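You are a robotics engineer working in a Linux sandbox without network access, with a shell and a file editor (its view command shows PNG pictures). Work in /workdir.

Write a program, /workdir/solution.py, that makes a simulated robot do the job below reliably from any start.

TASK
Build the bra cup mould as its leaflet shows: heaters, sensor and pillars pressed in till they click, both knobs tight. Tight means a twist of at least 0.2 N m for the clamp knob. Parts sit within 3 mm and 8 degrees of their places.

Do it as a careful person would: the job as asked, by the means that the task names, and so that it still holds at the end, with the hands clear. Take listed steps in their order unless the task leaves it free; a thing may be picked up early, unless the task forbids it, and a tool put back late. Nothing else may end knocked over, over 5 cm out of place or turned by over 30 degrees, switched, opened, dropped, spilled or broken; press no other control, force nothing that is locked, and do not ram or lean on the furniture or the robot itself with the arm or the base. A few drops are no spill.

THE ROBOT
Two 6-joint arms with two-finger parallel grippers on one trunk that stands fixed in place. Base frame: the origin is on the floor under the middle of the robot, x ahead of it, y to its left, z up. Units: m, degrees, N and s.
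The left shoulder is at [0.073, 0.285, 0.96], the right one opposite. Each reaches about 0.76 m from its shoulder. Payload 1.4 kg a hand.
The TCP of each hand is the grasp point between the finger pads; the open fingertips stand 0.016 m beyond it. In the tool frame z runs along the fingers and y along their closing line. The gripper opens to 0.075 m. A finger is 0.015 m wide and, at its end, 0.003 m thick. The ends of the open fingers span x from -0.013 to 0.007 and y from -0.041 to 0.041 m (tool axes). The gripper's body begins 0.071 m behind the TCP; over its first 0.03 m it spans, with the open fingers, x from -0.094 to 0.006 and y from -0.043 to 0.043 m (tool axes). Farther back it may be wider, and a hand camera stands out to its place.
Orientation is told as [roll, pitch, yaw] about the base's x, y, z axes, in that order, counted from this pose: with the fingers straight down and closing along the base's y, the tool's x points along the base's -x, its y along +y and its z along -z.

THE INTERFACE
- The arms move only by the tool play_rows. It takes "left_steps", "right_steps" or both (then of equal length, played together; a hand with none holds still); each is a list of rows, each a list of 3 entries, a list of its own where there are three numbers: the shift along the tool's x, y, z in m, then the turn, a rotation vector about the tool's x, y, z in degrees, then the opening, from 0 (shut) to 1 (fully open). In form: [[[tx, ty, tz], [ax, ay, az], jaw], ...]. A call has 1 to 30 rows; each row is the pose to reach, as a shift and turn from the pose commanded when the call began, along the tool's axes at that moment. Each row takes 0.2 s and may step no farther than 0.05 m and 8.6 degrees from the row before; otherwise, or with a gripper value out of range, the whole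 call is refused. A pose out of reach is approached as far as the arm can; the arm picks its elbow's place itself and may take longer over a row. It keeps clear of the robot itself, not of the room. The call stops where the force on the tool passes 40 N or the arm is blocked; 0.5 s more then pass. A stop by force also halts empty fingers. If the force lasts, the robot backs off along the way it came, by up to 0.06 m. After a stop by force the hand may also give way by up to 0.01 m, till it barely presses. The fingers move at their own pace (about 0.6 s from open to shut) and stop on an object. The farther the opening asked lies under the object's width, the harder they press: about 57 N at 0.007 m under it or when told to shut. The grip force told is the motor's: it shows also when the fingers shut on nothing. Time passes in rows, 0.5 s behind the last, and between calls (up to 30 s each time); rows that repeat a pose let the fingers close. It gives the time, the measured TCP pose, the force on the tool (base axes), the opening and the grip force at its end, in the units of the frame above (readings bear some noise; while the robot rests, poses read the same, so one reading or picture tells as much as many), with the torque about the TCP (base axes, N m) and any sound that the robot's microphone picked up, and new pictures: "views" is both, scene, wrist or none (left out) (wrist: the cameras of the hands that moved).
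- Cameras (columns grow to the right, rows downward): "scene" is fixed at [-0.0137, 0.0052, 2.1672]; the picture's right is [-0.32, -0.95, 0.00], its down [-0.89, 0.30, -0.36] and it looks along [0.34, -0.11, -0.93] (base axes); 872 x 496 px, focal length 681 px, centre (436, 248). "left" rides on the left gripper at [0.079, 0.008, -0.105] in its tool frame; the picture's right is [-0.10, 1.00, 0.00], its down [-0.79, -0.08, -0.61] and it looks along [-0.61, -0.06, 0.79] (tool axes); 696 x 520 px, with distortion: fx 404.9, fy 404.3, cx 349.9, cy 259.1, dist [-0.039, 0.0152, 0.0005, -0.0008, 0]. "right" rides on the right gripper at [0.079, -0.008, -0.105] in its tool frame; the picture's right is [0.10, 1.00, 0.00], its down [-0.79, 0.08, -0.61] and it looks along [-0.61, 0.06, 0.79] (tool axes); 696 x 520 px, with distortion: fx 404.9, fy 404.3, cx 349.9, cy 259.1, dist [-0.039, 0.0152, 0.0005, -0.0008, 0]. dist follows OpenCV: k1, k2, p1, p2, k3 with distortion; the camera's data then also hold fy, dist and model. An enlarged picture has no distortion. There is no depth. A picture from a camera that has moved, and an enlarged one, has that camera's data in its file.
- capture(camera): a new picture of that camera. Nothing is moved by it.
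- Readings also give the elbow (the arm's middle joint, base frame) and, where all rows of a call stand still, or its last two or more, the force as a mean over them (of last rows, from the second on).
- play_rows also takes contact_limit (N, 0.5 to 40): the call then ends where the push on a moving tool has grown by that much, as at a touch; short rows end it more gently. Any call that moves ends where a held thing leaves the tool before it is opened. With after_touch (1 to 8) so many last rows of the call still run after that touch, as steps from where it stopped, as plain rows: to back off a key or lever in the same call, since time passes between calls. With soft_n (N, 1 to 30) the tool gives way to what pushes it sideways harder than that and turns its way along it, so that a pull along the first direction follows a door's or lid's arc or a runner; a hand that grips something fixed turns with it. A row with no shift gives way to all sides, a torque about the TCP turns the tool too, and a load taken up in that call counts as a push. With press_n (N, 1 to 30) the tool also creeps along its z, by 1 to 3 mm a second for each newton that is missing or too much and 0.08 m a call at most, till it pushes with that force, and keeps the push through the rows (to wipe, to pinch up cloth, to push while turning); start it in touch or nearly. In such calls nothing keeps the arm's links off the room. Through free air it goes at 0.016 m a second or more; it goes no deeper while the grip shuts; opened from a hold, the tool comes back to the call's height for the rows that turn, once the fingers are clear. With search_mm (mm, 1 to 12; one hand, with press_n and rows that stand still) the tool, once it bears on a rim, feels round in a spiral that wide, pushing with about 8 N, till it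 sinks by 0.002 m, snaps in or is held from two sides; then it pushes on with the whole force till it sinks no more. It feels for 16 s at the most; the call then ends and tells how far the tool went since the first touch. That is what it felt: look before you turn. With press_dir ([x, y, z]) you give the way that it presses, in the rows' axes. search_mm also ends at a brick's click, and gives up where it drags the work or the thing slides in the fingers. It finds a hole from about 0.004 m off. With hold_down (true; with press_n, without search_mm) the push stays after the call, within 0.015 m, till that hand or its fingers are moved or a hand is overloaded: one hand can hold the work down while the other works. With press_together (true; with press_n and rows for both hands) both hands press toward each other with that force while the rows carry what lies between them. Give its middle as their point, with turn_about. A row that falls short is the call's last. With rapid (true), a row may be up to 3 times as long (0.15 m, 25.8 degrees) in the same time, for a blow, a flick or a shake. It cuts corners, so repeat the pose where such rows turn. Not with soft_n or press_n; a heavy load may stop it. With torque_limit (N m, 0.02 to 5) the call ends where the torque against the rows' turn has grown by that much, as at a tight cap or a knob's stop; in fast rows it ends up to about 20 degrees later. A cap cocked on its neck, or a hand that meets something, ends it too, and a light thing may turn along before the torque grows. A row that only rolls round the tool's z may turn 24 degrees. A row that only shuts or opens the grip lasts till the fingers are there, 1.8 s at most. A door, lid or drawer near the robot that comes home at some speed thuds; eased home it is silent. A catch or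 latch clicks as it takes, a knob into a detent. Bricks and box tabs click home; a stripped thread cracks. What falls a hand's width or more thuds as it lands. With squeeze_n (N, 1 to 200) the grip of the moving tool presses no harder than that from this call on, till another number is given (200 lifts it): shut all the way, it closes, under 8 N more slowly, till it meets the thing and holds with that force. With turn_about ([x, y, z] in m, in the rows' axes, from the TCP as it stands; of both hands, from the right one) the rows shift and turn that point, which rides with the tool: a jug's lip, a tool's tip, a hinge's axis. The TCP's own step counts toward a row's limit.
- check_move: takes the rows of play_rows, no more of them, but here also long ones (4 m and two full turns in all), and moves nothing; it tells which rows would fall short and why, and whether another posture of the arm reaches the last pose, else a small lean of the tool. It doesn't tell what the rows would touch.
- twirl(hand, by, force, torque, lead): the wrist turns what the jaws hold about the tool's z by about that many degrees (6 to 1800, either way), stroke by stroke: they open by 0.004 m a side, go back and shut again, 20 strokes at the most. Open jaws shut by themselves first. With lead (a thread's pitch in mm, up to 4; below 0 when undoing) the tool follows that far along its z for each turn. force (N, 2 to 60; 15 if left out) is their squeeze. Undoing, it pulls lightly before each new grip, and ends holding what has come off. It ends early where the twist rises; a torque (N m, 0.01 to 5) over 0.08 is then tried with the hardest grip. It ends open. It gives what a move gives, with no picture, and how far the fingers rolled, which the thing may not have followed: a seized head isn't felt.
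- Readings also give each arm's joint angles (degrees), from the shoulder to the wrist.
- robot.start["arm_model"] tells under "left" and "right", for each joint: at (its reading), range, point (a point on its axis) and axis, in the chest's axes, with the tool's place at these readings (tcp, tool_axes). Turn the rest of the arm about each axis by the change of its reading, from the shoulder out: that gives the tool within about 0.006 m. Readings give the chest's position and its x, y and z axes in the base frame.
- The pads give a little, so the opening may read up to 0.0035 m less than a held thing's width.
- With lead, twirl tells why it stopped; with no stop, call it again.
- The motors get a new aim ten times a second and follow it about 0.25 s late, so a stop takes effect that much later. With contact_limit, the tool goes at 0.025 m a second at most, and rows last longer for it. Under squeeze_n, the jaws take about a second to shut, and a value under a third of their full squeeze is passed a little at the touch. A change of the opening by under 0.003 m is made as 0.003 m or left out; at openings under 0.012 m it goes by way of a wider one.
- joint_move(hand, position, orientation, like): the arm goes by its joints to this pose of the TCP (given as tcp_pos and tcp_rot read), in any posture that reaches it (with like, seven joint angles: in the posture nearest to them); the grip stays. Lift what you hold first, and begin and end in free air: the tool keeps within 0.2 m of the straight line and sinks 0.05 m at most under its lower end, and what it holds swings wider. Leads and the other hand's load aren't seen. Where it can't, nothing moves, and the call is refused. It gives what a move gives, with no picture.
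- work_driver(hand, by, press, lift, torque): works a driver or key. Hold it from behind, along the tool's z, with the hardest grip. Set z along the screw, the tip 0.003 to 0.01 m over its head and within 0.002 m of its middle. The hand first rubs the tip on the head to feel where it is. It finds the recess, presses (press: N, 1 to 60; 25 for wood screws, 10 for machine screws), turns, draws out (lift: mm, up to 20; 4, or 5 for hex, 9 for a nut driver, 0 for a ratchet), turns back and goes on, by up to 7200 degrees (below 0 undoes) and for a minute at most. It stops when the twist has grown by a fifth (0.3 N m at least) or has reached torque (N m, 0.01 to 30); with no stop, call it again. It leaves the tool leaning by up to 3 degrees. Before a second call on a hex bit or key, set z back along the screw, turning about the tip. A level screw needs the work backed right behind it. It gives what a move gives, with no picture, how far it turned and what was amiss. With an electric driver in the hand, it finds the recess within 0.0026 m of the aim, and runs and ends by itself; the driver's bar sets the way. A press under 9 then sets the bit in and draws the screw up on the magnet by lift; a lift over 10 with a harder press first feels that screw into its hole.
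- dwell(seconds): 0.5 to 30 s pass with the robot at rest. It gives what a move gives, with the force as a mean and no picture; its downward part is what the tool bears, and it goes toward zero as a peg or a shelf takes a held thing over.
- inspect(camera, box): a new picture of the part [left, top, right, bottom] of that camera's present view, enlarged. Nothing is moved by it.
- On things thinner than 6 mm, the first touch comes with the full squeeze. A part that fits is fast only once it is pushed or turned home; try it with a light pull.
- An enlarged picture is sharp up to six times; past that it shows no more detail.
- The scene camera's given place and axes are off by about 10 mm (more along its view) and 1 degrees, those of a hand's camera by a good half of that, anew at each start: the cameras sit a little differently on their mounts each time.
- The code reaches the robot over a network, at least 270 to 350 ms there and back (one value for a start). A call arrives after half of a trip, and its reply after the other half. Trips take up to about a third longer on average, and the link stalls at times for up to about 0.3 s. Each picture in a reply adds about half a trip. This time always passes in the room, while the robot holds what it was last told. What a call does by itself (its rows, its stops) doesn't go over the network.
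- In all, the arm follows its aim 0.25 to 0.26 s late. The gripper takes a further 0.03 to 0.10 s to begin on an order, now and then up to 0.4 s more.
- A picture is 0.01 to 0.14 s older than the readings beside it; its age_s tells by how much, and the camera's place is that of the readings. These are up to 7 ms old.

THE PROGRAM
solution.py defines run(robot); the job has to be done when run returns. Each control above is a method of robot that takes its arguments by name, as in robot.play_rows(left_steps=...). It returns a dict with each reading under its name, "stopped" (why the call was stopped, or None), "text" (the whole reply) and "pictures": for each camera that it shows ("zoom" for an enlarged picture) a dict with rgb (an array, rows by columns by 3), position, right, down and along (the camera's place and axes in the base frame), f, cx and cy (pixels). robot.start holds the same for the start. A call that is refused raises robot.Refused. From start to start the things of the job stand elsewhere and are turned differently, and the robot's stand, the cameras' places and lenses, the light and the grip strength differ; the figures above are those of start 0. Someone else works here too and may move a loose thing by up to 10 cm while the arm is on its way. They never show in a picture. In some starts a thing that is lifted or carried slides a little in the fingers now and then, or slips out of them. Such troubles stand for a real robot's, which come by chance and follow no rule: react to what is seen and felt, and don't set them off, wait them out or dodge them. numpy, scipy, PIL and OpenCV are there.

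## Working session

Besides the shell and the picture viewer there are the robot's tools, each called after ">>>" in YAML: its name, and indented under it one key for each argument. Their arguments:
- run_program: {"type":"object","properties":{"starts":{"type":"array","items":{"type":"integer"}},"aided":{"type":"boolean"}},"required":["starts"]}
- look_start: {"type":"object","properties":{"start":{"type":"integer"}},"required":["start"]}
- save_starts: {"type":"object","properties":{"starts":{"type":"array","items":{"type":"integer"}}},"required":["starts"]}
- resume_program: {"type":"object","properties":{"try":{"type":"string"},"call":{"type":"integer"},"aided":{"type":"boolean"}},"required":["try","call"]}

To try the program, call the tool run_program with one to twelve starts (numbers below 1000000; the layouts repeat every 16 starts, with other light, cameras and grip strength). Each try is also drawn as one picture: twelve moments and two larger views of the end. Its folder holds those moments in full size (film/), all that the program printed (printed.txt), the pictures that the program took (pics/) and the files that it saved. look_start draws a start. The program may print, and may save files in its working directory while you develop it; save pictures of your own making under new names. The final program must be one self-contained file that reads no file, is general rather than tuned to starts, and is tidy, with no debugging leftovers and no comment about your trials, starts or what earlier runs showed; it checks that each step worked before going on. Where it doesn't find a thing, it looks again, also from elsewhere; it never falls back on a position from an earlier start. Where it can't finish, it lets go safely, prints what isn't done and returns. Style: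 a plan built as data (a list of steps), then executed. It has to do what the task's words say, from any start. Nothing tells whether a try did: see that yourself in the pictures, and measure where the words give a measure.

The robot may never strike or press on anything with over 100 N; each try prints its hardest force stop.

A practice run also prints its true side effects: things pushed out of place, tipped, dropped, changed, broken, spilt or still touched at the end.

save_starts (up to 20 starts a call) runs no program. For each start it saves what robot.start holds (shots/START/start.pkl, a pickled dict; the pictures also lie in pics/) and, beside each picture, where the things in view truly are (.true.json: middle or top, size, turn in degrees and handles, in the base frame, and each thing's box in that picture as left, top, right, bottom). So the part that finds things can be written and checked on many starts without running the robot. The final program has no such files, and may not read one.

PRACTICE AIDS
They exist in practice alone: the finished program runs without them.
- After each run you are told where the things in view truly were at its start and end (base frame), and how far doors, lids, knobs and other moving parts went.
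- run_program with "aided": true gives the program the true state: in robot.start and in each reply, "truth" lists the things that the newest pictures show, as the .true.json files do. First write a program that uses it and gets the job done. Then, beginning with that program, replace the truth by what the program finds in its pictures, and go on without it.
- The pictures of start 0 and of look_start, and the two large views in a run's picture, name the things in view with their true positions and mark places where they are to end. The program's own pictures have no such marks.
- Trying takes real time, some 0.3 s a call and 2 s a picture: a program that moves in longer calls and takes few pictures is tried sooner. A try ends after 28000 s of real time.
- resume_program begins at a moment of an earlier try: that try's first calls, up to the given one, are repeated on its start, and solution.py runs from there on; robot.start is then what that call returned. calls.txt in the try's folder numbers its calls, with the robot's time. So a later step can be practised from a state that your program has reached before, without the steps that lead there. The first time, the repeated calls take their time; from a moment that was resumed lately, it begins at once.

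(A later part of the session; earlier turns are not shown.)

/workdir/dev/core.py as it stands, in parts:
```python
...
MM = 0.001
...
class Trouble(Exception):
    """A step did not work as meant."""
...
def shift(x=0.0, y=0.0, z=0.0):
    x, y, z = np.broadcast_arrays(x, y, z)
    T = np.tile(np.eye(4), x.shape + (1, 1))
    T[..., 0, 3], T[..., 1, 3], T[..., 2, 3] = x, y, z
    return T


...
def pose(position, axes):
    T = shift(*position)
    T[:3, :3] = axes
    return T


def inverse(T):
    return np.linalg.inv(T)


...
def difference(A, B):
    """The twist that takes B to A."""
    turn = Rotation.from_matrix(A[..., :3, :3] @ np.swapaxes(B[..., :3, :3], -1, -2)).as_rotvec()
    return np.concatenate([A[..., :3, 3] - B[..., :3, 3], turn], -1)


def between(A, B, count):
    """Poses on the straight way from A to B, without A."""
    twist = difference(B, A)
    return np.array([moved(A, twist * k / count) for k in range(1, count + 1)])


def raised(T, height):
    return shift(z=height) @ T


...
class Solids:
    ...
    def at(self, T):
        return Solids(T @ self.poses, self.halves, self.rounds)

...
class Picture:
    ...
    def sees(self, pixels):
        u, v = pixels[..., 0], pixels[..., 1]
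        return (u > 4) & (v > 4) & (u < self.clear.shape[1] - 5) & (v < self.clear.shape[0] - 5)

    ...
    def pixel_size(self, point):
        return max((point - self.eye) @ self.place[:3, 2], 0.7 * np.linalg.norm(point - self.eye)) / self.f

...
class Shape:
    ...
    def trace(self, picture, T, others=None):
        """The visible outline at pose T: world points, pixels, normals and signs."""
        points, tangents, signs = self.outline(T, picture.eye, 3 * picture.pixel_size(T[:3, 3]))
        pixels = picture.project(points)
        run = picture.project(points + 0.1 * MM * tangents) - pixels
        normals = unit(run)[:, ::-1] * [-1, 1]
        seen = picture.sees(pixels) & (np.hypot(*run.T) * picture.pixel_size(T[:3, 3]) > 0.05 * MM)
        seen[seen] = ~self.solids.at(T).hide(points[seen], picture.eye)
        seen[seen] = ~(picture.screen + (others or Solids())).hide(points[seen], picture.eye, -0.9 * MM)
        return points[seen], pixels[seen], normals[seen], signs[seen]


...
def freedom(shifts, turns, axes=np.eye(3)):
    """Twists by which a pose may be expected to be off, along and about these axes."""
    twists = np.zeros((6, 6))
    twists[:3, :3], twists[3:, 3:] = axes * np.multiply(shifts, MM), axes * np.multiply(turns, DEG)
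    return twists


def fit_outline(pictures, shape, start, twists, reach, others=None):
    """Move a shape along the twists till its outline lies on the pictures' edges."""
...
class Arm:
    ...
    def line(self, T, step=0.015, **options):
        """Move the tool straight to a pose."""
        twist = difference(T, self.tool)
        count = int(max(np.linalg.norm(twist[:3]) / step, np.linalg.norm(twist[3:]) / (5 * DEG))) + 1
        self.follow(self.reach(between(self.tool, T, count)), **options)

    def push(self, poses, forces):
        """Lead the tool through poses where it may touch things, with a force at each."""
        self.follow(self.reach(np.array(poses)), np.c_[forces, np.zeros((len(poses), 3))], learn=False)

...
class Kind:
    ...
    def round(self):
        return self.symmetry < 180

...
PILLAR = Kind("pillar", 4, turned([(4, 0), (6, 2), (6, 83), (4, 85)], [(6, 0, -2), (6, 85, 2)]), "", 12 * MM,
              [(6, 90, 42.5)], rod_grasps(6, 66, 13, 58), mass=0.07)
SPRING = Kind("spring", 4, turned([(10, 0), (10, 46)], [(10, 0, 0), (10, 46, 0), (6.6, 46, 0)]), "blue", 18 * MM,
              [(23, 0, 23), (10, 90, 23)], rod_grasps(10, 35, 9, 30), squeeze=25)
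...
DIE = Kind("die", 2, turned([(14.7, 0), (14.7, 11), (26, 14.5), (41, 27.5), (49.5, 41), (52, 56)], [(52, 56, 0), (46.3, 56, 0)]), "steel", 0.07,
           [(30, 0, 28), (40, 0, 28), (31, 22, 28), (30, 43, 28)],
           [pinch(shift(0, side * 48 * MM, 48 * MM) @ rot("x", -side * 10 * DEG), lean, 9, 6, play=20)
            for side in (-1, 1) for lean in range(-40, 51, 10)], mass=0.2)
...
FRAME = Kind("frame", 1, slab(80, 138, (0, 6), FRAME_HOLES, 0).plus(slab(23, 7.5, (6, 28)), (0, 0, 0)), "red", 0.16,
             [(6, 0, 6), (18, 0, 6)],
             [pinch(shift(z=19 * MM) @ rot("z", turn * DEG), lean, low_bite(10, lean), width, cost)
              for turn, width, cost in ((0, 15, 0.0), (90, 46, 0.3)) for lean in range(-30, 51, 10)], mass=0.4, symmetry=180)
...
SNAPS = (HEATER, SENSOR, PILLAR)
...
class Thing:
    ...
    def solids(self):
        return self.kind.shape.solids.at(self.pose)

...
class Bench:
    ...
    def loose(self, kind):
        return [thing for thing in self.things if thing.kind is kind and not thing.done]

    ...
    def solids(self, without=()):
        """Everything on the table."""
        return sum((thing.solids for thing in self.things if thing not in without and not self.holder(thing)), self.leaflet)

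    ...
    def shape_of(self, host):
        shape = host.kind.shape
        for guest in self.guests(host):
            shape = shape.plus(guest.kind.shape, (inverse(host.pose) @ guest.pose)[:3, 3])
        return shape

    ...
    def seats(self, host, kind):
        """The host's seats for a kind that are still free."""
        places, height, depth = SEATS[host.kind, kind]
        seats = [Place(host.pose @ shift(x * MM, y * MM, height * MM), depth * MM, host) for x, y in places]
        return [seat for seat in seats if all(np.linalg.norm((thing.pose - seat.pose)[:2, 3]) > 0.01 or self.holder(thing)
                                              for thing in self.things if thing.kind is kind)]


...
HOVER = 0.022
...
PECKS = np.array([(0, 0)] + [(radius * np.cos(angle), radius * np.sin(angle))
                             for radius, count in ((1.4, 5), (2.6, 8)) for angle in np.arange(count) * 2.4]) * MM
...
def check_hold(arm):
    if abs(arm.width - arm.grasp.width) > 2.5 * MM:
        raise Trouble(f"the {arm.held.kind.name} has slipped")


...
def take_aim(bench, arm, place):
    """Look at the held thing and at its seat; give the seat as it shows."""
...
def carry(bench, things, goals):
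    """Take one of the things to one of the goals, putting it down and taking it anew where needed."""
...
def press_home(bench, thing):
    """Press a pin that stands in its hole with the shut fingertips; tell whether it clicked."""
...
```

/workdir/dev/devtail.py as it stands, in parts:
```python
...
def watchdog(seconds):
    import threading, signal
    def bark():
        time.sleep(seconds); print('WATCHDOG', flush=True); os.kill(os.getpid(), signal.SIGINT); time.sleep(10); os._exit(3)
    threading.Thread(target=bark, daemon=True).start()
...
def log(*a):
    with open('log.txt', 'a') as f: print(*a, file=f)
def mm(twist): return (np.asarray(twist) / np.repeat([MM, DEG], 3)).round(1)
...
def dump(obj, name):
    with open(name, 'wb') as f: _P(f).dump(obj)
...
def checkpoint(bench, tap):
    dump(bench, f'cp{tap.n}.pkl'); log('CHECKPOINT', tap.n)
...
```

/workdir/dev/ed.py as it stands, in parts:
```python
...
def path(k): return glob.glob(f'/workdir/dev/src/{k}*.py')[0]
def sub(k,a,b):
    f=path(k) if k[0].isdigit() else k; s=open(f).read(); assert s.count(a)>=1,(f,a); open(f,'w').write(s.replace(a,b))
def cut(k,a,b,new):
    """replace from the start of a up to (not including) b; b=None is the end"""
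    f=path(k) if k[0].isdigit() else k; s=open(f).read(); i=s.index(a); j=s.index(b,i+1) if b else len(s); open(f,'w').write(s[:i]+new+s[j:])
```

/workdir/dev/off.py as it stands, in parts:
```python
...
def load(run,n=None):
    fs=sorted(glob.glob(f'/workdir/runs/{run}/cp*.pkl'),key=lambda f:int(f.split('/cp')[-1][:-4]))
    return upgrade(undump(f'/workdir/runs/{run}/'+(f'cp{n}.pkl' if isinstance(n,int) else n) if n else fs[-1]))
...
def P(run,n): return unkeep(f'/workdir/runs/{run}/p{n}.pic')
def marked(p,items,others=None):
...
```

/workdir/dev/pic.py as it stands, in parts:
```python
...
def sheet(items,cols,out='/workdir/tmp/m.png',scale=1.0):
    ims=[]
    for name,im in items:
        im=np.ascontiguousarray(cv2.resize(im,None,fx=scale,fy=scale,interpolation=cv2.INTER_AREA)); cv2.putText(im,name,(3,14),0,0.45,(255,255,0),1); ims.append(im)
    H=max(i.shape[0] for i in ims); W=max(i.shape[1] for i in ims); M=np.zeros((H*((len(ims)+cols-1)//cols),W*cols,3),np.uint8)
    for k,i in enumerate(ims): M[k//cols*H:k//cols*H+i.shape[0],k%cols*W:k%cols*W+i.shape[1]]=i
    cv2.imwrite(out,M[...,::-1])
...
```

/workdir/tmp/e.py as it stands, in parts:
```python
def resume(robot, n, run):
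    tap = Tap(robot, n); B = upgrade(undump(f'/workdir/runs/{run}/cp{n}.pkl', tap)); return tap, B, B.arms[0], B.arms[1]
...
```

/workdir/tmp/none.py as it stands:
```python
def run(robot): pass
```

```bash
cd /workdir; cat dev/src/80_handling.py; cat dev/devtail.py dev/explib.py dev/exp12.py dev/exp9.py dev/build.py dev/x.sh dev/lg.sh dev/v.py dev/off.py dev/ed.py
```

```text
# ------------------------------------------------------------------ taking and putting

PECKS = np.array([(0, 0)] + [(radius * np.cos(angle), radius * np.sin(angle))
                             for radius, count in ((1.4, 5), (2.6, 8)) for angle in np.arange(count) * 2.4]) * MM


def plan_carry(bench, things, goals):
    """The first leg that takes one of the things toward a goal: straight there, unless that is awkward."""
    def best(legs):
        return min(filter(None, legs), key=lambda leg: leg.cost, default=None)

    leg = best(plan_leg(bench, thing, goals) for thing in things)
    if leg is None or leg.cost > 2 * LEG_COST + 1.5:
        stops = {thing: free_places(bench, thing) for thing in things}
        leg = best(plan_leg(bench, thing, goals, stops[thing]) for thing in things)
        if leg is None:
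            leg = best(plan_leg(bench, thing, goals, stops[thing], makeshift_grasps(bench, thing))
                       for thing in things if thing.kind.small and not thing.host)
    return leg


def approach(bench, leg, goals):
    """Look, and plan anew where needed, till a hand stands right before the thing; give the leg."""
    thing, pictures = leg.thing, []
    for _ in range(5):
        arm, tool = leg.arm, thing.pose @ leg.spin @ leg.grasp.pose
        before = arm.reach(tool @ BACK)
        if pictures:
            bench.travel(arm, [before], leg.grasp.opening)
            pictures.append(bench.look(arm))
        else:
            pictures.append(bench.view(arm, thing.middle, 0.17 + thing.kind.size, before))
        if not bench.recheck(thing, pictures):
            thing.merit = 0.0
            raise Trouble(f"the {thing.kind.name} is not where it was")
        tools = thing.pose @ thing.kind.spins @ leg.grasp.pose
        changes = np.linalg.norm(difference(tools, tool) * np.repeat([1, 0.03], 3), axis=1)
        nearest = changes.argmin()
        if changes[nearest] > 6 * MM or not np.isfinite(room_costs(bench, arm, thing, leg.grasp, tools[nearest, None], 0.0, 0.0)[0]):
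            leg = plan_carry(bench, [thing], goals)
            if leg is None:
                raise Trouble(f"no grasp takes the {thing.kind.name} to its place")
        else:
            leg.spin = thing.kind.spins[nearest]
            if len(pictures) > 1:
                return leg
    raise Trouble(f"the {thing.kind.name} does not show plainly")


def seize(leg):
    """Close the fingers on a thing that lies before the hand."""
    thing, arm, grasp = leg.thing, leg.arm, leg.grasp
    tool = thing.pose @ leg.spin @ grasp.pose
    near_table = lowest(arm, arm.solve(tool), hand_balls(arm, grasp.opening)) < TABLE + 3 * MM
    arm.settle(tool @ shift(z=-0.025), 2.5 * MM)
    arm.line(raised(tool, -0.5 * MM * near_table), 0.006, learn=not near_table)
    if arm.miss(tool) > 2 * MM:
        arm.line(raised(tool, -0.5 * MM * near_table), learn=False)
    off = difference(inverse(arm.tool) @ tool @ inverse(grasp.pose), inverse(grasp.pose))
    log("seize", thing.kind.name, arm.side, "miss", mm(difference(inverse(tool) @ arm.tool, np.eye(4))), "tilt", round(np.arccos(-tool[2, 2]) / DEG))  # dev
    arm.grasp = grasp
    if arm.miss(tool) > 7 * MM:
        raise Trouble(f"the hand does not get to the {thing.kind.name}")
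    width = arm.grip(0, squeeze_n=thing.kind.squeeze if grasp.firm else 15)
    if abs(width - grasp.width + 1 * MM) > 3.5 * MM if grasp.firm else width < 4 * MM:
        thing.merit = 0.0
        raise Trouble(f"the fingers missed the {thing.kind.name}")
    arm.held, arm.grasp = thing, replace(grasp, pose=inverse(moved(inverse(grasp.pose), off * [1, 0, 1, 0, 1, 0])), width=width)


def check_hold(arm):
    if abs(arm.width - arm.grasp.width) > 2.5 * MM:
        raise Trouble(f"the {arm.held.kind.name} has slipped")


def lift(arm):
    thing, arm.loaded = arm.held, True
    height = (0.02 if thing.host or thing.kind is DIE else 0.0) + HOVER
    thing.host = None
    arm.line(raised(arm.tool, height), 0.006)
    check_hold(arm)


def sight_held(arm, picture):
    """Correct the held thing's pose in the hand by a picture."""
    kind, tool = arm.held.kind, arm.tool
    start = tool @ inverse(arm.grasp.pose)
    pads = tool @ shift(z=8 * MM) @ rot("y", -34 * DEG)

    def fitted(shifts, turns, reach, nudge=(0, 0), mask=None):
        twists = freedom(shifts, turns, pads[:3, :3])
        twists[:3, 3:] = np.cross(twists[3:, 3:].T, start[:3, 3] - pads[:3, 3]).T
        return fit_outline([picture], kind.shape, moved(start, twists[:, [0, 4]] @ nudge), twists, reach, mask)

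    if kind.small and abs(start[:3, 2] @ pads[:3, 2]) > 0.85:
        # Seen from its end, a part shows neither its lean nor its depth, and only its far edge is plain.
        end = pose(start[:3, 3] + kind.length * start[:3, 2], pads[:3, :3])
        fit = fitted([2, 0.7, 0.05], [0.05] * 3, 3 * MM, mask=box((-0.03, 0), (-0.03, 0.03), (-0.022, -0.02)).at(end))
    else:
        fit = fitted([2, 0.7, 0.5], [0.5, 1, 0.5], 3 * MM) if kind.small else fitted([3, 2, 3], [2, 2, 2], 8 * MM)
        if fit.support < 0.7:
            rival = max((fitted([5, 1, 3], [1, 8, 1], 8 * MM, nudge) for nudge in ((0, 0), (0, 1), (0, -1), (1, 0), (-1, 0))),
                        key=lambda fit: fit.merit)
            fit = rival if rival.support > fit.support + 0.15 else fit
    log("held", kind.name, round(fit.support, 2), fit.count, mm(difference(inverse(tool) @ fit.pose, inverse(arm.grasp.pose))))  # dev
    if fit.support > 0.45:
        arm.grasp = replace(arm.grasp, pose=inverse(fit.pose) @ tool)


def take_aim(bench, arm, place):
    """Look at the held thing and at its seat; give the seat as it shows."""
    check_hold(arm)
    picture = bench.look(arm)
    sight_held(arm, picture)
    if not place.host:
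        return place
    local = inverse(place.host.pose) @ place.pose
    if not bench.place_host(place.host, picture, arm.held.kind.shape.solids.at(arm.tool @ inverse(arm.grasp.pose))):
        raise Trouble(f"the {place.host.kind.name} is not where it was")
    return replace(place, pose=place.host.pose @ local)


def bring(bench, arm, place):
    """Carry the held thing to just over a place; give that place, spun to suit the hand."""
    thing = arm.held
    for _ in range(3):
        costs = room_costs(bench, arm, thing, arm.grasp, place.pose @ thing.kind.spins @ arm.grasp.pose, place.depth, 0.0)
        if not np.isfinite(costs.min()):
            break
        place = replace(place, pose=place.pose @ thing.kind.spins[costs.argmin()])
        bench.travel(arm, [arm.reach(raised(place.pose @ arm.grasp.pose, place.depth + HOVER))])
        if arm.grasp.firm:
            place = take_aim(bench, arm, place)
        if arm.miss(raised(place.pose @ arm.grasp.pose, place.depth + HOVER)) < 12 * MM:
            return place
    raise Trouble(f"the {thing.kind.name} can not be brought to its place as it is held")


def height_over(arm, place):
    """How far the held thing still is over its place."""
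    return (arm.tool @ inverse(arm.grasp.pose))[2, 3] - place.pose[2, 3]


def insert(bench, arm, place):
    """Peck with the held thing round its seat till it goes in; give the seat as it last showed."""
    for count, offset in enumerate(np.r_[np.zeros((3, 2)), PECKS, PECKS[1:6]]):
        if count % 6 == 3 or count == 0:
            arm.line(raised(place.pose @ arm.grasp.pose, place.depth + 6 * MM))
            place = take_aim(bench, arm, place)
        mouth = shift(*offset, place.depth) @ place.pose @ arm.grasp.pose
        for _ in range(4):
            arm.line(raised(mouth, 4 * MM))
            if np.linalg.norm((arm.tool - mouth)[:2, 3]) < 1.5 * MM:
                break
        sunk = 0.0
        for depths, forces, least in (([0, 3, 4], [0, 1, 3], 2.0 * MM), ([7, 10, 10], [3, 5, 6], 6.5 * MM)):
            arm.push([raised(mouth, -depth * MM) for depth in depths], np.outer(forces, -Z))
            check_hold(arm)
            sunk = place.depth - height_over(arm, place)
            log("peck", count, "sunk", round(sunk / MM, 1), ((arm.tool - place.pose @ arm.grasp.pose)[:2, 3] / MM).round(1))  # dev
            if sunk < least:
                break
        else:
            return place
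        arm.push(between(arm.tool, raised(arm.tool, sunk + 5 * MM), 2), np.zeros((2, 3)))
    raise Trouble(f"the {arm.held.kind.name} does not find its seat")


def lower(arm, place, force):
    """Take the held thing straight down to its place, and lean on it there."""
    height = max(height_over(arm, place), 0.0) + 1.5 * MM
    count = int(height / (4 * MM)) + 1
    poses = between(arm.tool, raised(arm.tool, -height), count)
    arm.push(np.r_[poses, poses[-1:]], np.outer(np.full(count + 1, force), -Z))


def press(arm, forces):
    """Push down in ever harder pulses till something clicks; tell whether it did.

    A hard push takes the command so far from the tool that the robot may call it a block and end it.
    """
    for force in forces:
        if "snap" not in arm.heard:
            pulse = np.r_[np.linspace(7, force, 4), force, np.linspace(force, 4, 4)]
            with contextlib.suppress(Trouble):
                arm.push([arm.tool] * len(pulse), np.outer(pulse, -Z))
            log("press", force, arm.heard, arm.reply["stopped"], (arm.tool[:3, 3] / MM).round(1))  # dev
    return "snap" in arm.heard


def release(bench, arm, place=None):
    """Open the fingers and draw the hand back."""
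    thing = arm.held
    arm.relax()
    if thing:
        bench.set_pose(thing, place.pose if place else arm.tool @ inverse(arm.grasp.pose))
        thing.host = place and place.host
    arm.held = None
    arm.grip(arm.grasp.opening, squeeze_n=200)
    arm.line(arm.tool @ BACK, 0.008)


def put(bench, arm, place, for_good=False):
    """Bring the held thing to a place and leave it there; a pin that is to stay is pressed in."""
    thing = arm.held
    place = bring(bench, arm, place)
    arm.heard = ""
    if thing.kind is KNOB and place.host:
        return screw_on(bench, arm, place)
    if place.host:
        place = insert(bench, arm, place)
    else:
        arm.line(raised(place.pose @ arm.grasp.pose, 6 * MM))
    lower(arm, place, 4.0 if place.host else 2.0)
    if place.host is bench.mould and thing.kind in SNAPS:
        thing.done = press(arm, (12, 18, 23, 27) * for_good)
    log("put", thing.kind.name, "height", round(height_over(arm, place) / MM, 1), "heard", arm.heard)  # dev
    release(bench, arm, place)


def carry(bench, things, goals):
    """Take one of the things to one of the goals, putting it down and taking it anew where needed."""
    for _ in range(5):
        leg = plan_carry(bench, things, goals)
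        if leg is None:
            raise Trouble(f"no grasp takes a {things[0].kind.name} to its place")
        leg = approach(bench, leg, goals)
        seize(leg)
        lift(leg.arm)
        last = any(leg.place is goal for goal in goals)
        put(bench, leg.arm, leg.place, last)
        if last or leg.thing.done:
            return leg.thing
        things = [leg.thing]
    raise Trouble(f"the {things[0].kind.name} does not get to its place")


def press_home(bench, thing):
    """Press a pin that stands in its hole with the shut fingertips; tell whether it clicked."""
    top = thing.pose @ shift(z=thing.kind.length)
    options = []
    for arm, lean in itertools.product(bench.arms, range(-30, 51, 10)):
        tips = Grasp(tool_axes(0, lean * DEG) @ shift(-1.5 * MM - 5 * MM * np.sign(lean), 0, -16 * MM), 0.0, 0.0)
        tools = top @ thing.kind.spins @ tips.pose
        costs = room_costs(bench, arm, thing, tips, tools, 5 * MM) + bench.chance.uniform(0, 0.3)
        options.append((costs.min(), arm, tools[costs.argmin()]))
    cost, arm, tool = min(options, key=lambda option: option[0])
    if not np.isfinite(cost):
        raise Trouble(f"no hand gets at the {thing.kind.name} to press it")
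    bench.travel(arm, [arm.reach(raised(tool, 27 * MM))], 0.0)
    before = bench.mould.pose
    bench.place_host(bench.mould, bench.look(arm))
    tool = bench.mould.pose @ inverse(before) @ tool
    arm.heard = ""
    arm.line(raised(tool, 12 * MM))
    arm.settle(raised(tool, 5 * MM))
    arm.push([raised(tool, 2 * MM), tool], np.outer([1, 4], -Z))
    clicked = press(arm, (16, 24, 30, 36))
    log("pressed", thing.kind.name, clicked, mm(difference(arm.tool, tool)))  # dev
    arm.relax()
    arm.line(raised(tool, 27 * MM))
    return clicked
# ---- development aids (never in the final program)
import pickle, os, time, sys, traceback
np.set_printoptions(precision=2, suppress=True, linewidth=200)
def watchdog(seconds):
    import threading, signal
    def bark():
        time.sleep(seconds); print('WATCHDOG', flush=True); os.kill(os.getpid(), signal.SIGINT); time.sleep(10); os._exit(3)
    threading.Thread(target=bark, daemon=True).start()
class Tap:
    """counts and logs calls"""
    def __init__(s, robot, n=0):
        s.robot, s.n, s.start, s.Refused = robot, n, robot.start, robot.Refused
        s.truth = robot.start.get('truth'); s.f = open('log.txt', 'a'); s.t0=time.time()
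    def __getattr__(s, name):
        def call(**k):
            r = getattr(s.robot, name)(**k); s.n += 1
            if r.get('truth'): s.truth = r['truth']
            h = k.get('hand') or ('left' if 'left_steps' in k else 'right')
            if 'time' in r:
                extra = ' | '.join(l for l in r['text'].split('\n') if not l.startswith(('left_', 'right_', 'chest', 'time', 'stops so far', 'truth')) and 'joints allow a turn' not in l)[:400]
                s.f.write(f"   #{s.n} t{r['time']} {name} {h[0]} n{len(k.get(h+'_steps',[]))} p{r[h+'_tcp_pos']} F{r[h+'_wrist_force']} w{r[h+'_width']} g{r[h+'_grasp_force']} {extra}\n")
            else: s.f.write(f"   #{s.n} {name} {k}\n")
            s.f.flush()
            return r
        return call
def log(*a):
    with open('log.txt', 'a') as f: print(*a, file=f)
def mm(twist): return (np.asarray(twist) / np.repeat([MM, DEG], 3)).round(1)
class _P(pickle.Pickler):
    def persistent_id(s, o):
        if isinstance(o, Tap): return 'robot'
        if isinstance(o, type) and globals().get(o.__name__) is o and o.__module__==__name__: return 'g:' + o.__name__
        if type(o).__name__ == 'Kind': return 'g:' + next(k for k, v in globals().items() if v is o)
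def dump(obj, name):
    with open(name, 'wb') as f: _P(f).dump(obj)
def undump(name, robot=None):
    class U(pickle.Unpickler):
        def persistent_load(s, i): return robot if i == 'robot' else globals()[i[2:]]
    return U(open(name, 'rb')).load()
def checkpoint(bench, tap):
    dump(bench, f'cp{tap.n}.pkl'); log('CHECKPOINT', tap.n)
def keep(picture, name):
    dump((cv2.imencode('.jpg', picture.rgb, [1, 96])[1], picture.f, picture.centre, picture.place, picture.screen), name + '.pic')
def unkeep(name):
    j, f, c, place, screen = undump(name)
    return Picture(cv2.imdecode(j, 1), f, c, place).cover(screen)
def overlay(picture, items, name, scale=1, crop=None):
    im = cv2.resize(picture.rgb, None, fx=scale, fy=scale, interpolation=cv2.INTER_CUBIC); allp=[]
    for shape, T in items:
        px = shape.trace(picture, T)[1]; allp.append(px)
        for u in px: cv2.circle(im, tuple(int(v) for v in ((u + 0.5) * scale - 0.5) * 8), 4, (0, 255, 0), -1, cv2.LINE_AA, 3)
    if crop:
        c=np.concatenate(allp); c=((c.min(0)+c.max(0))/2*scale).astype(int); a=np.maximum(c-crop,0); im=im[a[1]:a[1]+2*crop,a[0]:a[0]+2*crop]
    cv2.imwrite(name, im[..., ::-1])

cv2.setNumThreads(1)
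def rss():
    import resource
    return resource.getrusage(resource.RUSAGE_SELF).ru_maxrss // 1024
def profiled(f):
    def g(robot):
        import cProfile, pstats
        p = cProfile.Profile(time.process_time)
        try: return p.runcall(f, robot)
        finally: pstats.Stats(p, stream=open('prof.txt', 'w')).sort_stats('cumtime').print_stats(45)
    return g

def upgrade(B):
    if hasattr(B, 'fixtures'):
        f = B.fixtures; B.leaflet = Solids(f.poses[3:], f.halves[3:], f.rounds[3:]); del B.fixtures
        B.front = (inverse(B.mould.pose) @ B.table)[0, 3] - LEAFLET_SETBACK; B.table = B.mould.pose; B.left_end = 0.5
        for thing in B.loose(FRAME) + B.loose(DIE): B.left_end = max(B.left_end, apply(inverse(B.table), skin(thing.solids))[:, 1].max())
    return B
def resume(robot, n, run):
    tap = Tap(robot, n); B = upgrade(undump(f'/workdir/runs/{run}/cp{n}.pkl', tap)); return tap, B, B.arms[0], B.arms[1]
def run(robot):
    watchdog(2000)
    tap, B, R, L = resume(robot, 117, '021_start6')
    for t in B.things:
        if t.kind.small and not t.host: t.pose = rested(t.kind, t.pose)
    for kind in (HEATER, PILLAR, PILLAR, PILLAR, PILLAR, DIE, DIE, SPRING, SPRING, SPRING, SPRING, FRAME):
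        try:
            seat = max(B.seats(B.mould, kind), key=lambda p: np.linalg.norm((p.pose - R.base)[:2, 3]))
            t = carry(B, B.loose(kind), [seat]); print(kind.name, t.done, tap.n)
            if kind in SNAPS and not t.done: print('pressed', press_home(B, t))
            t.done = True; checkpoint(B, tap)
        except Trouble as e:
            print('TROUBLE', e); log('TROUBLE', e, traceback.extract_tb(e.__traceback__)[2].name); dump(B, f'end{tap.n}.pkl'); break
def run(robot):
    watchdog(2400)
    tap = Tap(robot); B = Bench(tap); R, L = B.arms
    for a in (R, L): a.resync()
    for a in (L, R): B.fold(a)
    B.find_plate(R)
    pics = B.calibrate(R) + B.calibrate(L)
    for a in B.arms: log(a.side, mm(a.errors[:6]), a.errors[6:12] / DEG, mm(a.errors[12:]))
    B.find_leaflet(pics); del pics
    B.survey()
    for a in (L, R): B.fold(a)
    checkpoint(B, tap); print('checkpoint', tap.n, {k.name: B.missing(k) for k in PARTS + (RACK, DIE_RACK) if B.missing(k)}, 'cpu', round(time.process_time()), 'MB', rss())
import sys,glob
parts=[open(f).read().strip('\n') for f in sorted(glob.glob('/workdir/dev/src/*.py'))]
text='\n\n\n'.join(parts)+'\n'
open('/workdir/dev/core.py','w').write(text)
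if len(sys.argv)>1: text+='\n\n'+open('/workdir/dev/devtail.py').read()+'\n\n'+open(sys.argv[1]).read()
open('/workdir/solution.py','w').write(text)
print(len(text.splitlines()),'lines')
#!/bin/bash
cd /workdir && cat dev/explib.py dev/exp$1.py > tmp/e.py && python3 dev/build.py tmp/e.py && python3 -m py_compile solution.py && echo built
#!/bin/bash
# compact log: dev/lg.sh RUN
grep -v '^   #' /workdir/runs/$1/log.txt | sed 's/np.float64//g; s/np.int64//g; s/array//g; s/[][(),]//g; s/  */ /g; s/\. / /g; s/\.$//' | sed "s/'//g" | cut -c1-${2:-150}
import sys; sys.path[:0]=['/workdir/dev']
from off import *
run=sys.argv[1]
sheet([(n,P(run,int(n)).rgb) for n in sys.argv[3:]],3,scale=float(sys.argv[2]))
import sys,glob; sys.path[:0]=['/workdir','/workdir/dev']
import solution; from pic import *
solution.log=lambda *a:None
def load(run,n=None):
    fs=sorted(glob.glob(f'/workdir/runs/{run}/cp*.pkl'),key=lambda f:int(f.split('/cp')[-1][:-4]))
    return upgrade(undump(f'/workdir/runs/{run}/'+(f'cp{n}.pkl' if isinstance(n,int) else n) if n else fs[-1]))
def sides(run): return {int(l.split()[0][1:]):l.split("'")[3] for l in open(f'/workdir/runs/{run}/log.txt') if ' capture ' in l}
def P(run,n): return unkeep(f'/workdir/runs/{run}/p{n}.pic')
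def marked(p,items,others=None):
    im=p.rgb.copy()
    for shape,T in items:
        pts,px,n,sg=shape.trace(p,T,others)
        if len(px)<2: continue
        gap,st=p.edges(px,n,sg,2.0)
        for v,g,s in zip(px,gap,st): cv2.circle(im,tuple(int(x) for x in v*8),9,(0,255,0) if abs(g)<1 and s>0.6*EDGE else (255,0,255),-1,cv2.LINE_AA,3)
    return im
import glob
def path(k): return glob.glob(f'/workdir/dev/src/{k}*.py')[0]
def sub(k,a,b):
    f=path(k) if k[0].isdigit() else k; s=open(f).read(); assert s.count(a)>=1,(f,a); open(f,'w').write(s.replace(a,b))
def cut(k,a,b,new):
    """replace from the start of a up to (not including) b; b=None is the end"""
    f=path(k) if k[0].isdigit() else k; s=open(f).read(); i=s.index(a); j=s.index(b,i+1) if b else len(s); open(f,'w').write(s[:i]+new+s[j:])
```

```bash
cd /workdir; dev/lg.sh 035_start6 170 | tail -32; tail -32 runs/035_start6/log.txt | cut -c1-150; ls runs/035_start6
```

```text
recheck heater 0.54 0.42 50 -0.6 0.6 0.6 0.1 0 0.1
seize heater left miss -0.5 0.1 0.6 -0 -0.2 0 tilt 53
held heater 1.0 18 0.6 0.3 0.4 0 -0 0 
host plate 0.93 260 -1.5 -1.5 -0.2 0.1 -0.2 -0.2
held heater 1.0 18 0 -0 0 0 0 0
host plate 0.95 212 0.6 1.4 -0.4 0 0.2 0.2
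peck 0 sunk 3.4 -0.6 -1.4
peck 0 sunk 9.1 -0.4 -1.7
press 12 None 506.8 33 786.2
press 18 None 508.2 35.2 783.9
press 23 snap None 507.7 34.8 780.5
put heater height 1.3 heard snap
CHECKPOINT 161
plan pillar 3.7 2 0r4:0.6 1r4:0.7
plan pillar 3.7 2 0r4:0.6 1r4:0.7
plan pillar 3.7 2 0r4:0.6 1r4:0.7
plan pillar 3.7 2 0r4:0.6 1r4:0.7
host rack 0.81 357 0.1 -0.1 0.4 0.1 0.3 -0 
recheck pillar 0.75 0.75 20 0.1 -0 0.1 0 0 -0 
host rack 0.8 340 0.1 -0.1 -0.7 0 0.1 -0.1
recheck pillar 0.55 0.55 88 0.5 0.4 -0 -0.2 -0.1 0 
seize pillar right miss 0.5 1.2 -0.8 -0.2 -0 0.1 tilt 30
held pillar 0.81 83 -0 -0.2 -1.3 0.1 1 -0.1
host plate 0.93 73 0.4 -0.6 0.3 0 -0 -0.1
held pillar 0.77 82 0.3 -0.1 -0.1 0.1 0.3 -0.1
host plate 0.65 143 -1.2 -0.4 -1 -0.1 -0.1 0.3
peck 0 sunk -0.6 -2.8 1.1
peck 1 sunk -1.1 -0.9 2.2
peck 2 sunk -0.1 0.1 -1.8
held pillar 0.77 81 0.2 0.1 -0.3 0 0.3 -0 
host plate 0.43 142 0.9 -1.4 0.7 -0 -0.1 -0.1
TROUBLE the plate is not where it was put
seize pillar right miss [ 0.5  1.2 -0.8 -0.2 -0.   0.1] tilt 30
   #171 t438.9 play_rows r n1 p[0.4746, -0.3881, 0.8148] F[-0.5, -0.5, 2.8] w0.0108 g53.5 
   #172 t441.3 play_rows r n8 p[0.4743, -0.3879, 0.8564] F[-0.1, 0.0, -1.7] w0.0108 g54.2 
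   #173 t446.4 play_rows r n21 p[0.553, -0.0529, 0.9052] F[-0.9, 0.6, 0.2] w0.0108 g54.3 
   #174 t449.1 play_rows r n10 p[0.4986, 0.0901, 0.8606] F[1.3, 1.7, -0.1] w0.0108 g54.3 
   #175 capture {'camera': 'right'}
held pillar 0.81 83 [-0.  -0.2 -1.3  0.1  1.  -0.1]
host plate 0.93 73 [ 0.4 -0.6  0.3  0.  -0.  -0.1]
   #176 t450.8 play_rows r n2 p[0.4985, 0.0869, 0.837] F[2.0, 2.4, -0.2] w0.0108 g54.3 
   #177 capture {'camera': 'right'}
held pillar 0.77 82 [ 0.3 -0.1 -0.1  0.1  0.3 -0.1]
host plate 0.65 143 [-1.2 -0.4 -1.  -0.1 -0.1  0.3]
   #178 t452.3 play_rows r n1 p[0.4979, 0.0882, 0.8385] F[3.9, 2.6, -1.2] w0.0108 g54.2 
   #179 t453.8 play_rows r n3 p[0.4951, 0.0875, 0.8344] F[-3.4, -1.9, 1.6] w0.0108 g54.0 
peck 0 sunk -0.6 [-2.8  1.1]
   #180 t455.0 play_rows r n2 p[0.4947, 0.0868, 0.8394] F[3.1, 2.1, -1.1] w0.0108 g54.1 
   #181 t456.0 play_rows r n1 p[0.4981, 0.0869, 0.8454] F[-0.2, -0.1, 1.1] w0.0108 g54.3 
   #182 t457.0 play_rows r n1 p[0.4965, 0.0894, 0.8402] F[0.7, -0.4, -0.5] w0.0108 g53.9 
   #183 t458.3 play_rows r n3 p[0.4964, 0.0892, 0.8344] F[1.7, 1.4, 7.4] w0.0108 g53.7 
peck 1 sunk -1.1 [-0.9  2.2]
   #184 t459.5 play_rows r n2 p[0.4959, 0.0879, 0.8373] F[-1.1, -1.5, -0.4] w0.0108 g53.8 
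   #185 t460.5 play_rows r n1 p[0.4958, 0.0884, 0.8391] F[0.1, -0.3, -0.8] w0.0108 g53.8 
   #186 t461.5 play_rows r n1 p[0.4996, 0.0877, 0.8393] F[-0.4, -0.2, -0.4] w0.0108 g53.6 
   #187 t462.5 play_rows r n1 p[0.4982, 0.0886, 0.8389] F[0.6, 1.2, -0.7] w0.0108 g53.5 
   #188 t463.9 play_rows r n3 p[0.4967, 0.086, 0.8336] F[-2.0, -1.7, 6.8] w0.0108 g54.0 
peck 2 sunk -0.1 [ 0.1 -1.8]
   #189 t465.2 play_rows r n2 p[0.4958, 0.0848, 0.8378] F[-2.0, -1.5, -2.2] w0.0108 g53.7 
   #190 t466.2 play_rows r n1 p[0.497, 0.0866, 0.8381] F[0.5, 0.9, -0.6] w0.0108 g54.3 
   #191 capture {'camera': 'right'}
held pillar 0.77 81 [ 0.2  0.1 -0.3  0.   0.3 -0. ]
host plate 0.43 142 [ 0.9 -1.4  0.7 -0.  -0.1 -0.1]
TROUBLE the plate is not where it was put
calls.txt
cp161.pkl
end191.pkl
film
film.png
log.txt
p120.pic
p122.pic
p129.pic
p137.pic
p140.pic
p149.pic
p151.pic
p166.pic
p168.pic
p175.pic
p177.pic
p191.pic
pics
printed.txt
solution.py
```

```bash
cd /workdir; cat > tmp/a.py <<'E'
import sys; sys.path[:0]=['/workdir/dev']
from off import *
B=load('035_start6','end191.pkl'); R=B.arms[0]
ims=[]
for n in (175,177,191):
    p=P('035_start6',n)
    ims.append((str(n),marked(p,[(B.shape_of(B.mould),B.mould.pose)])))
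sheet(ims,2,scale=1.0)
E
python3 tmp/a.py; cat dev/pic.py
```

```text
import sys; sys.path[:0]=['/workdir']
from solution import *
def sheet(items,cols,out='/workdir/tmp/m.png',scale=1.0):
    ims=[]
    for name,im in items:
        im=np.ascontiguousarray(cv2.resize(im,None,fx=scale,fy=scale,interpolation=cv2.INTER_AREA)); cv2.putText(im,name,(3,14),0,0.45,(255,255,0),1); ims.append(im)
    H=max(i.shape[0] for i in ims); W=max(i.shape[1] for i in ims); M=np.zeros((H*((len(ims)+cols-1)//cols),W*cols,3),np.uint8)
    for k,i in enumerate(ims): M[k//cols*H:k//cols*H+i.shape[0],k%cols*W:k%cols*W+i.shape[1]]=i
    cv2.imwrite(out,M[...,::-1])
if __name__=='__main__':
    sheet([(f.split('/')[-1],undump(f).rgb) for f in sys.argv[3:]],int(sys.argv[1]),scale=float(sys.argv[2]))
```

View /workdir/tmp/m.png

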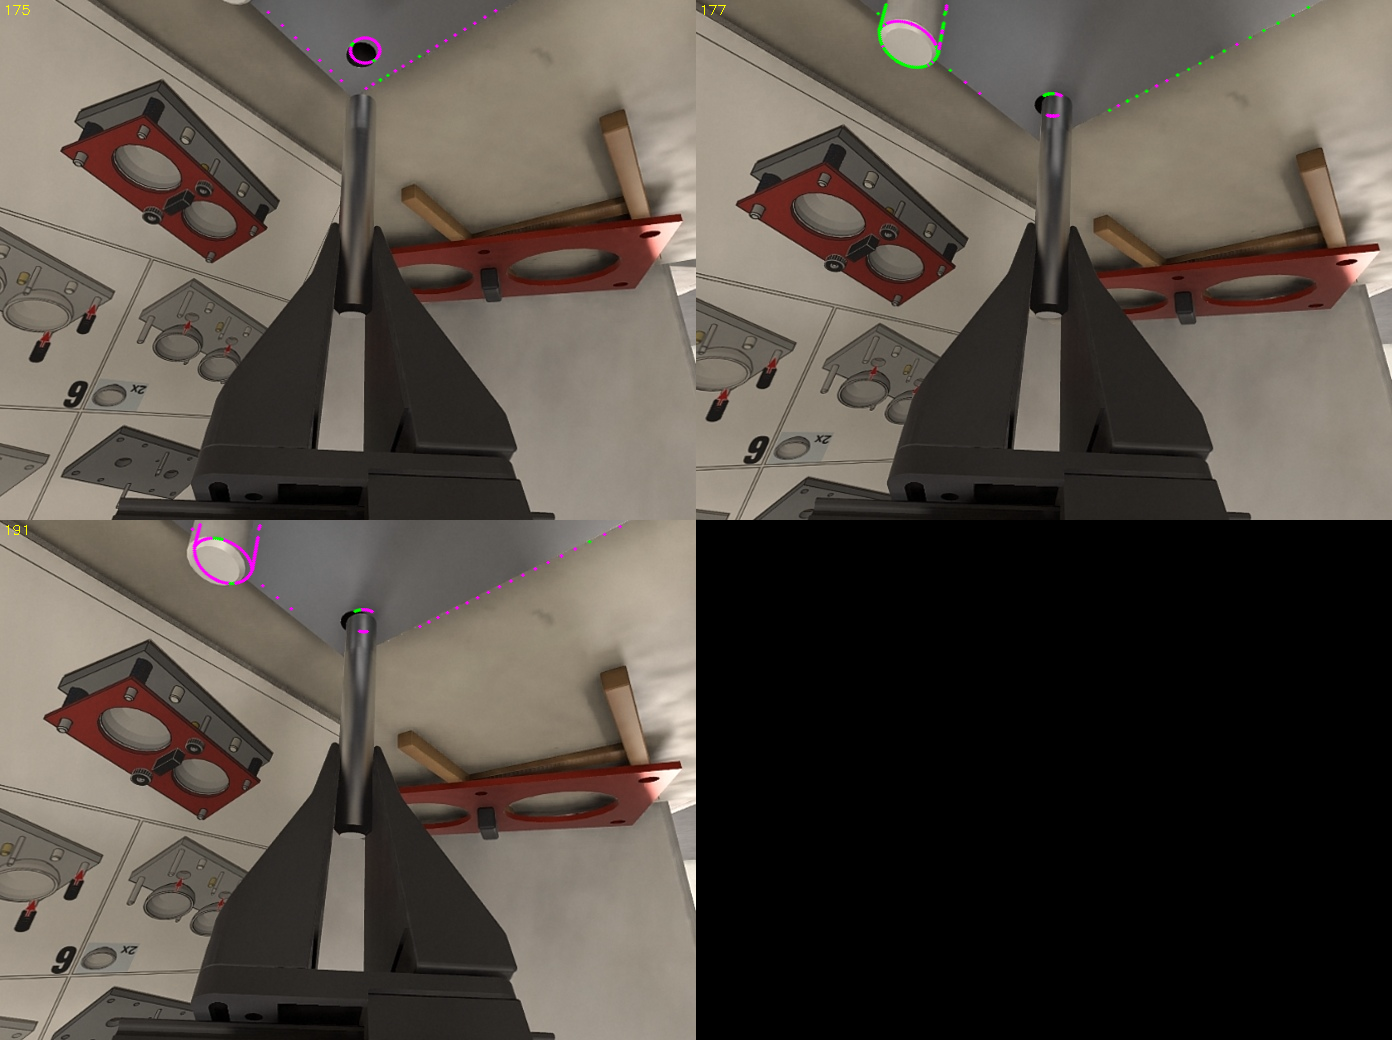

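```bash
cd /workdir; python3 - <<'E'
import sys; sys.path[:0]=['dev']
from ed import *
sub('20',"""        seen = picture.sees(pixels) & (np.hypot(*run.T) * picture.pixel_size(T[:3, 3]) > 0.05 * MM)""",
"""        seen = picture.sees(pixels) & (np.hypot(*run.T) * ((points - picture.eye) @ picture.place[:3, 2]) > 0.045 * MM * picture.f)""")
E
python3 dev/build.py tmp/none.py
cat > tmp/a.py <<'E'
import sys; sys.path[:0]=['/workdir/dev']
from off import *
B=load('035_start6','end191.pkl'); R=B.arms[0]
ims=[]
T=B.mould.pose
for n in (175,177,191):
    p=P('035_start6',n)
    held=R.held.kind.shape.solids.at(p.place@inverse(R.mount)@inverse(R.grasp.pose))
    fit=fit_outline([p],B.shape_of(B.mould),T,freedom([3,3,1.5],[.2,.2,.8]),6*MM,held)
    seat=shift(62*MM,122*MM,0)
    print(n,round(fit.support,2),fit.count,mm(difference(fit.pose@seat,T@seat)), 'tip',mm(difference(p.place@inverse(R.mount)@inverse(R.grasp.pose),fit.pose@seat)))
    im=marked(p,[(B.shape_of(B.mould),fit.pose),(PILLAR.shape,p.place@inverse(R.mount)@inverse(R.grasp.pose))],held)
    ims.append((str(n),cv2.resize(im[:180,170:470],None,fx=2.2,fy=2.2,interpolation=cv2.INTER_CUBIC)))
    ims.append((str(n),cv2.resize(np.clip(p.rgb[:180,170:470]*1.6,0,255).astype(np.uint8),None,fx=2.2,fy=2.2,interpolation=cv2.INTER_CUBIC)))
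sheet(ims,2,scale=1.0)
E
python3 tmp/a.py
```

```text
1941 lines
175 0.91 74 [ 2.   0.1  0.9  0.  -0.  -0.3] tip [-1.1 -0.  24.7 -0.9  1.2 44.8]
177 0.68 176 [ 1.8  0.5 -1.3 -0.1  0.1 -0.4] tip [-4.5 -1.   1.  -0.2  1.7 45.2]
191 0.66 175 [ 3.3 -0.7 -0.6 -0.1  0.1 -0.5] tip [-4.2 -1.7  2.7 -0.3  0.5 45.4]
```

View /workdir/tmp/m.png

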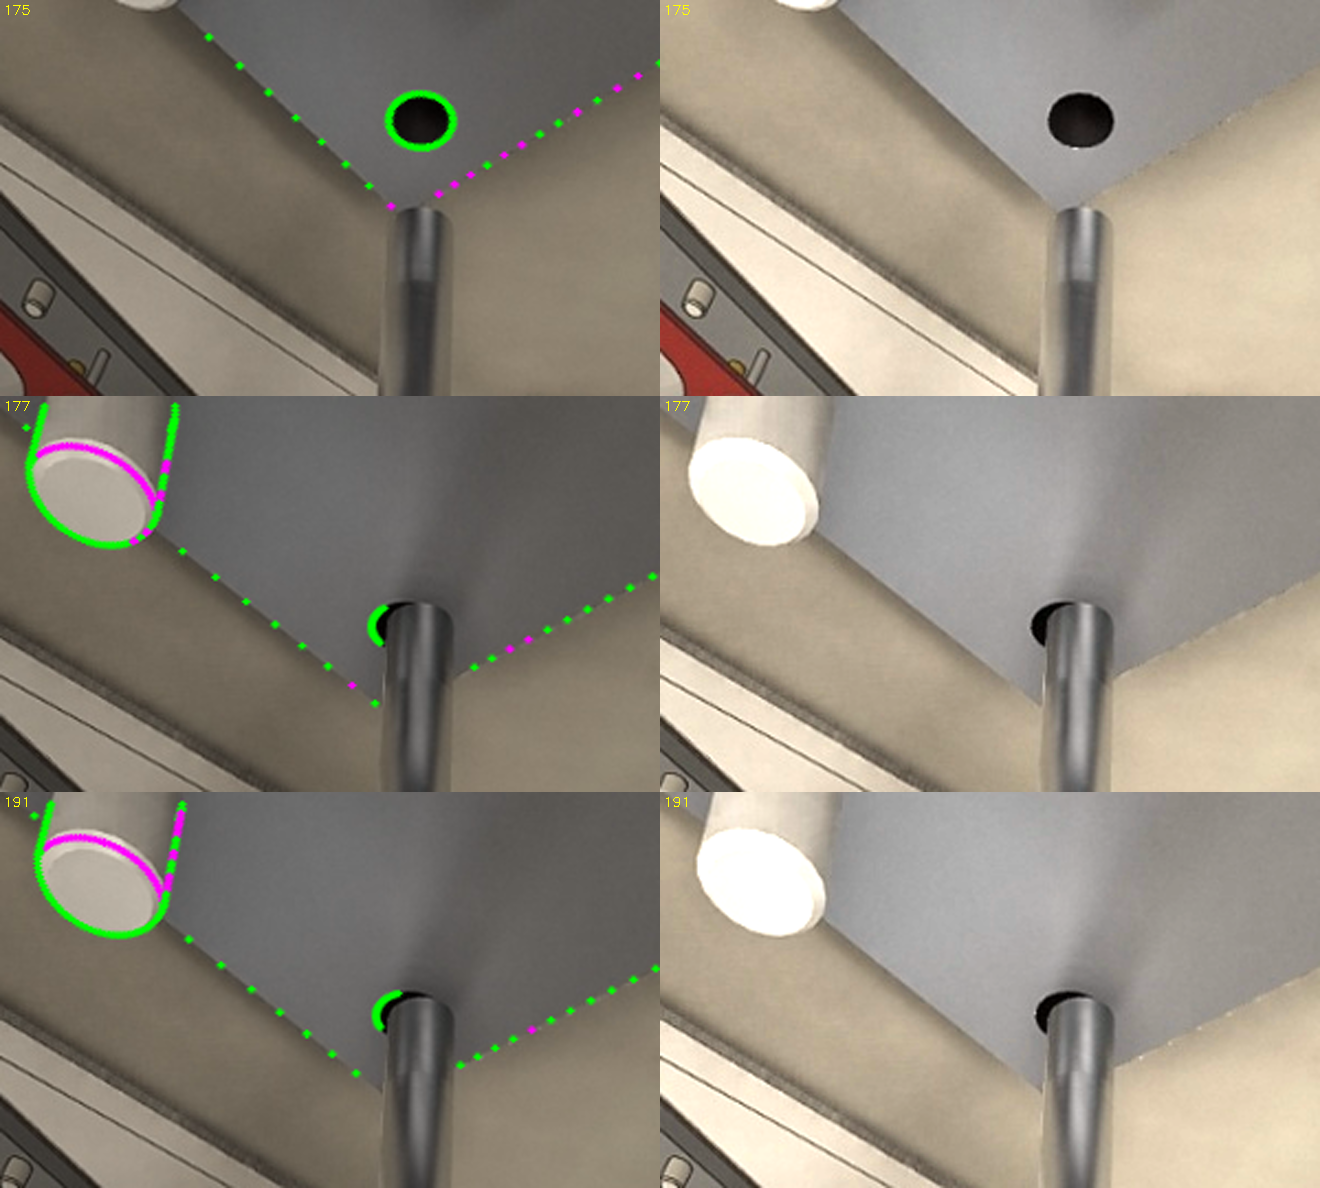

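```bash
cd /workdir; python3 - <<'E'
import sys; sys.path[:0]=['dev']
from ed import *
cut('80','def height_over','def lower','''def held_pose(arm):
    return arm.tool @ inverse(arm.grasp.pose)


def height_over(arm, place):
    """How far the held thing still is over its place."""
    return held_pose(arm)[2, 3] - place.pose[2, 3]


def insert(bench, arm, place):
    """Peck with the held thing round its seat till it goes in; give the seat as it last showed."""
    for count, offset in enumerate(np.r_[np.zeros((4, 2)), PECKS, PECKS[1:6]]):
        if count % 6 == 3:
            arm.line(raised(place.pose @ arm.grasp.pose, place.depth + HOVER))
            place = take_aim(bench, arm, place)
        mouth = shift(*offset, place.depth) @ place.pose
        for height in (10, 5, 5, 5)[count % 6 != 3 and count > 0:]:
            arm.line(raised(mouth, height * MM) @ arm.grasp.pose)
            if height < 10 and np.linalg.norm((held_pose(arm) - mouth)[:2, 3]) < 1.5 * MM:
                break
        sunk = 0.0
        for depths, forces, least in (([0, 3, 4], [0, 1, 3], 2.0 * MM), ([7, 10, 10], [3, 5, 6], 6.5 * MM)):
            arm.push([raised(mouth, -depth * MM) @ arm.grasp.pose for depth in depths], np.outer(forces, -Z))
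            check_hold(arm)
            sunk = place.depth - height_over(arm, place)
            log("peck", count, "sunk", round(sunk / MM, 1), ((held_pose(arm) - place.pose)[:2, 3] / MM).round(1))  # dev
            if sunk < least:
                break
        else:
            return place
        arm.push(between(arm.tool, raised(arm.tool, sunk + 5 * MM), 2), np.zeros((2, 3)))
    raise Trouble(f"the {arm.held.kind.name} does not find its seat")


''')
sub('80','start = tool @ inverse(arm.grasp.pose)','start = held_pose(arm)')
sub('80','.at(arm.tool @ inverse(arm.grasp.pose))','.at(held_pose(arm))')
sub('80','else arm.tool @ inverse(arm.grasp.pose))','else held_pose(arm))')
E
cat > dev/exp14.py <<'E'
def run(robot):
    watchdog(2400)
    tap, B, R, L = resume(robot, 161, '035_start6')
    for kind in (PILLAR, PILLAR, PILLAR, PILLAR, DIE, DIE, SPRING, SPRING, SPRING, SPRING, FRAME):
        try:
            seat = max(B.seats(B.mould, kind), key=lambda p: np.linalg.norm((p.pose - R.base)[:2, 3]))
            t = carry(B, B.loose(kind), [seat]); print(kind.name, t.done, tap.n)
            if kind in SNAPS and not t.done: print('pressed', press_home(B, t))
            t.done = True; checkpoint(B, tap)
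        except Trouble as e:
            print('TROUBLE', e); log('TROUBLE', e, traceback.extract_tb(e.__traceback__)[2].name); dump(B, f'end{tap.n}.pkl'); break
E
dev/x.sh 14
```

```text
1957 lines
built
```

>>> resume_program:
  try: "035_start6"
  call: 161
  aided: true

```text
start 6: the program ran to its end; ended at 600 s after 142 calls; force stops 0; side effects: cm pillar3 is still touched; picture: runs/036_start6/film.png
truly, at the start (base frame, m): die spring middle [0.336, -0.289, 0.763], turned 168.0 degrees; die spring middle [0.269, -0.31, 0.763], turned -16.0 degrees; die spring middle [0.282, 0.018, 0.763], turned 12.0 degrees; die spring middle [0.483, -0.552, 0.763], turned 78.0 degrees; cup die middle [0.324, 0.423, 0.77], turned 8.0 degrees; cup die middle [0.324, 0.188, 0.78], turned -83.0 degrees; clamp frame middle [0.566, 0.376, 0.766], turned -17.0 degrees; guide pillar middle [0.495, -0.238, 0.787], turned -97.0 degrees; guide pillar middle [0.489, -0.288, 0.787], turned -97.0 degrees; guide pillar middle [0.482, -0.337, 0.787], turned -97.0 degrees; guide pillar middle [0.476, -0.387, 0.787], turned -97.0 degrees; heater cartridge middle [0.241, -0.254, 0.748], turned 41.0 degrees; heater cartridge middle [0.648, -0.284, 0.748], turned 3.0 degrees; heater cartridge middle [0.283, -0.047, 0.748], turned -167.0 degrees; heater cartridge middle [0.315, -0.108, 0.748], turned 149.0 degrees; heat sensor middle [0.588, -0.283, 0.746], turned -47.0 degrees
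truly, at the end (base frame, m): die spring middle [0.336, -0.289, 0.763], turned 168.0 degrees; die spring middle [0.269, -0.31, 0.763], turned -16.0 degrees; die spring middle [0.282, 0.018, 0.763], turned 12.0 degrees; die spring middle [0.483, -0.552, 0.763], turned 78.0 degrees; cup die middle [0.324, 0.423, 0.77], turned 8.0 degrees; cup die middle [0.324, 0.188, 0.78], turned -83.0 degrees; clamp frame middle [0.566, 0.376, 0.766], turned -17.0 degrees; guide pillar middle [0.495, -0.238, 0.787], turned -97.0 degrees; guide pillar middle [0.489, -0.288, 0.787], turned -97.0 degrees; guide pillar middle [0.482, -0.337, 0.787], turned -97.0 degrees; guide pillar middle [0.498, 0.084, 0.81], turned -104.0 degrees; heater cartridge middle [0.241, -0.254, 0.748], turned 41.0 degrees; heater cartridge middle [0.648, -0.284, 0.748], turned 3.0 degrees; heater cartridge middle [0.506, 0.029, 0.764], turned -15.0 degrees; heater cartridge middle [0.315, -0.108, 0.748], turned 149.0 degrees; heat sensor middle [0.588, -0.283, 0.746], turned -47.0 degrees
TROUBLE the pillar does not find its seat
```

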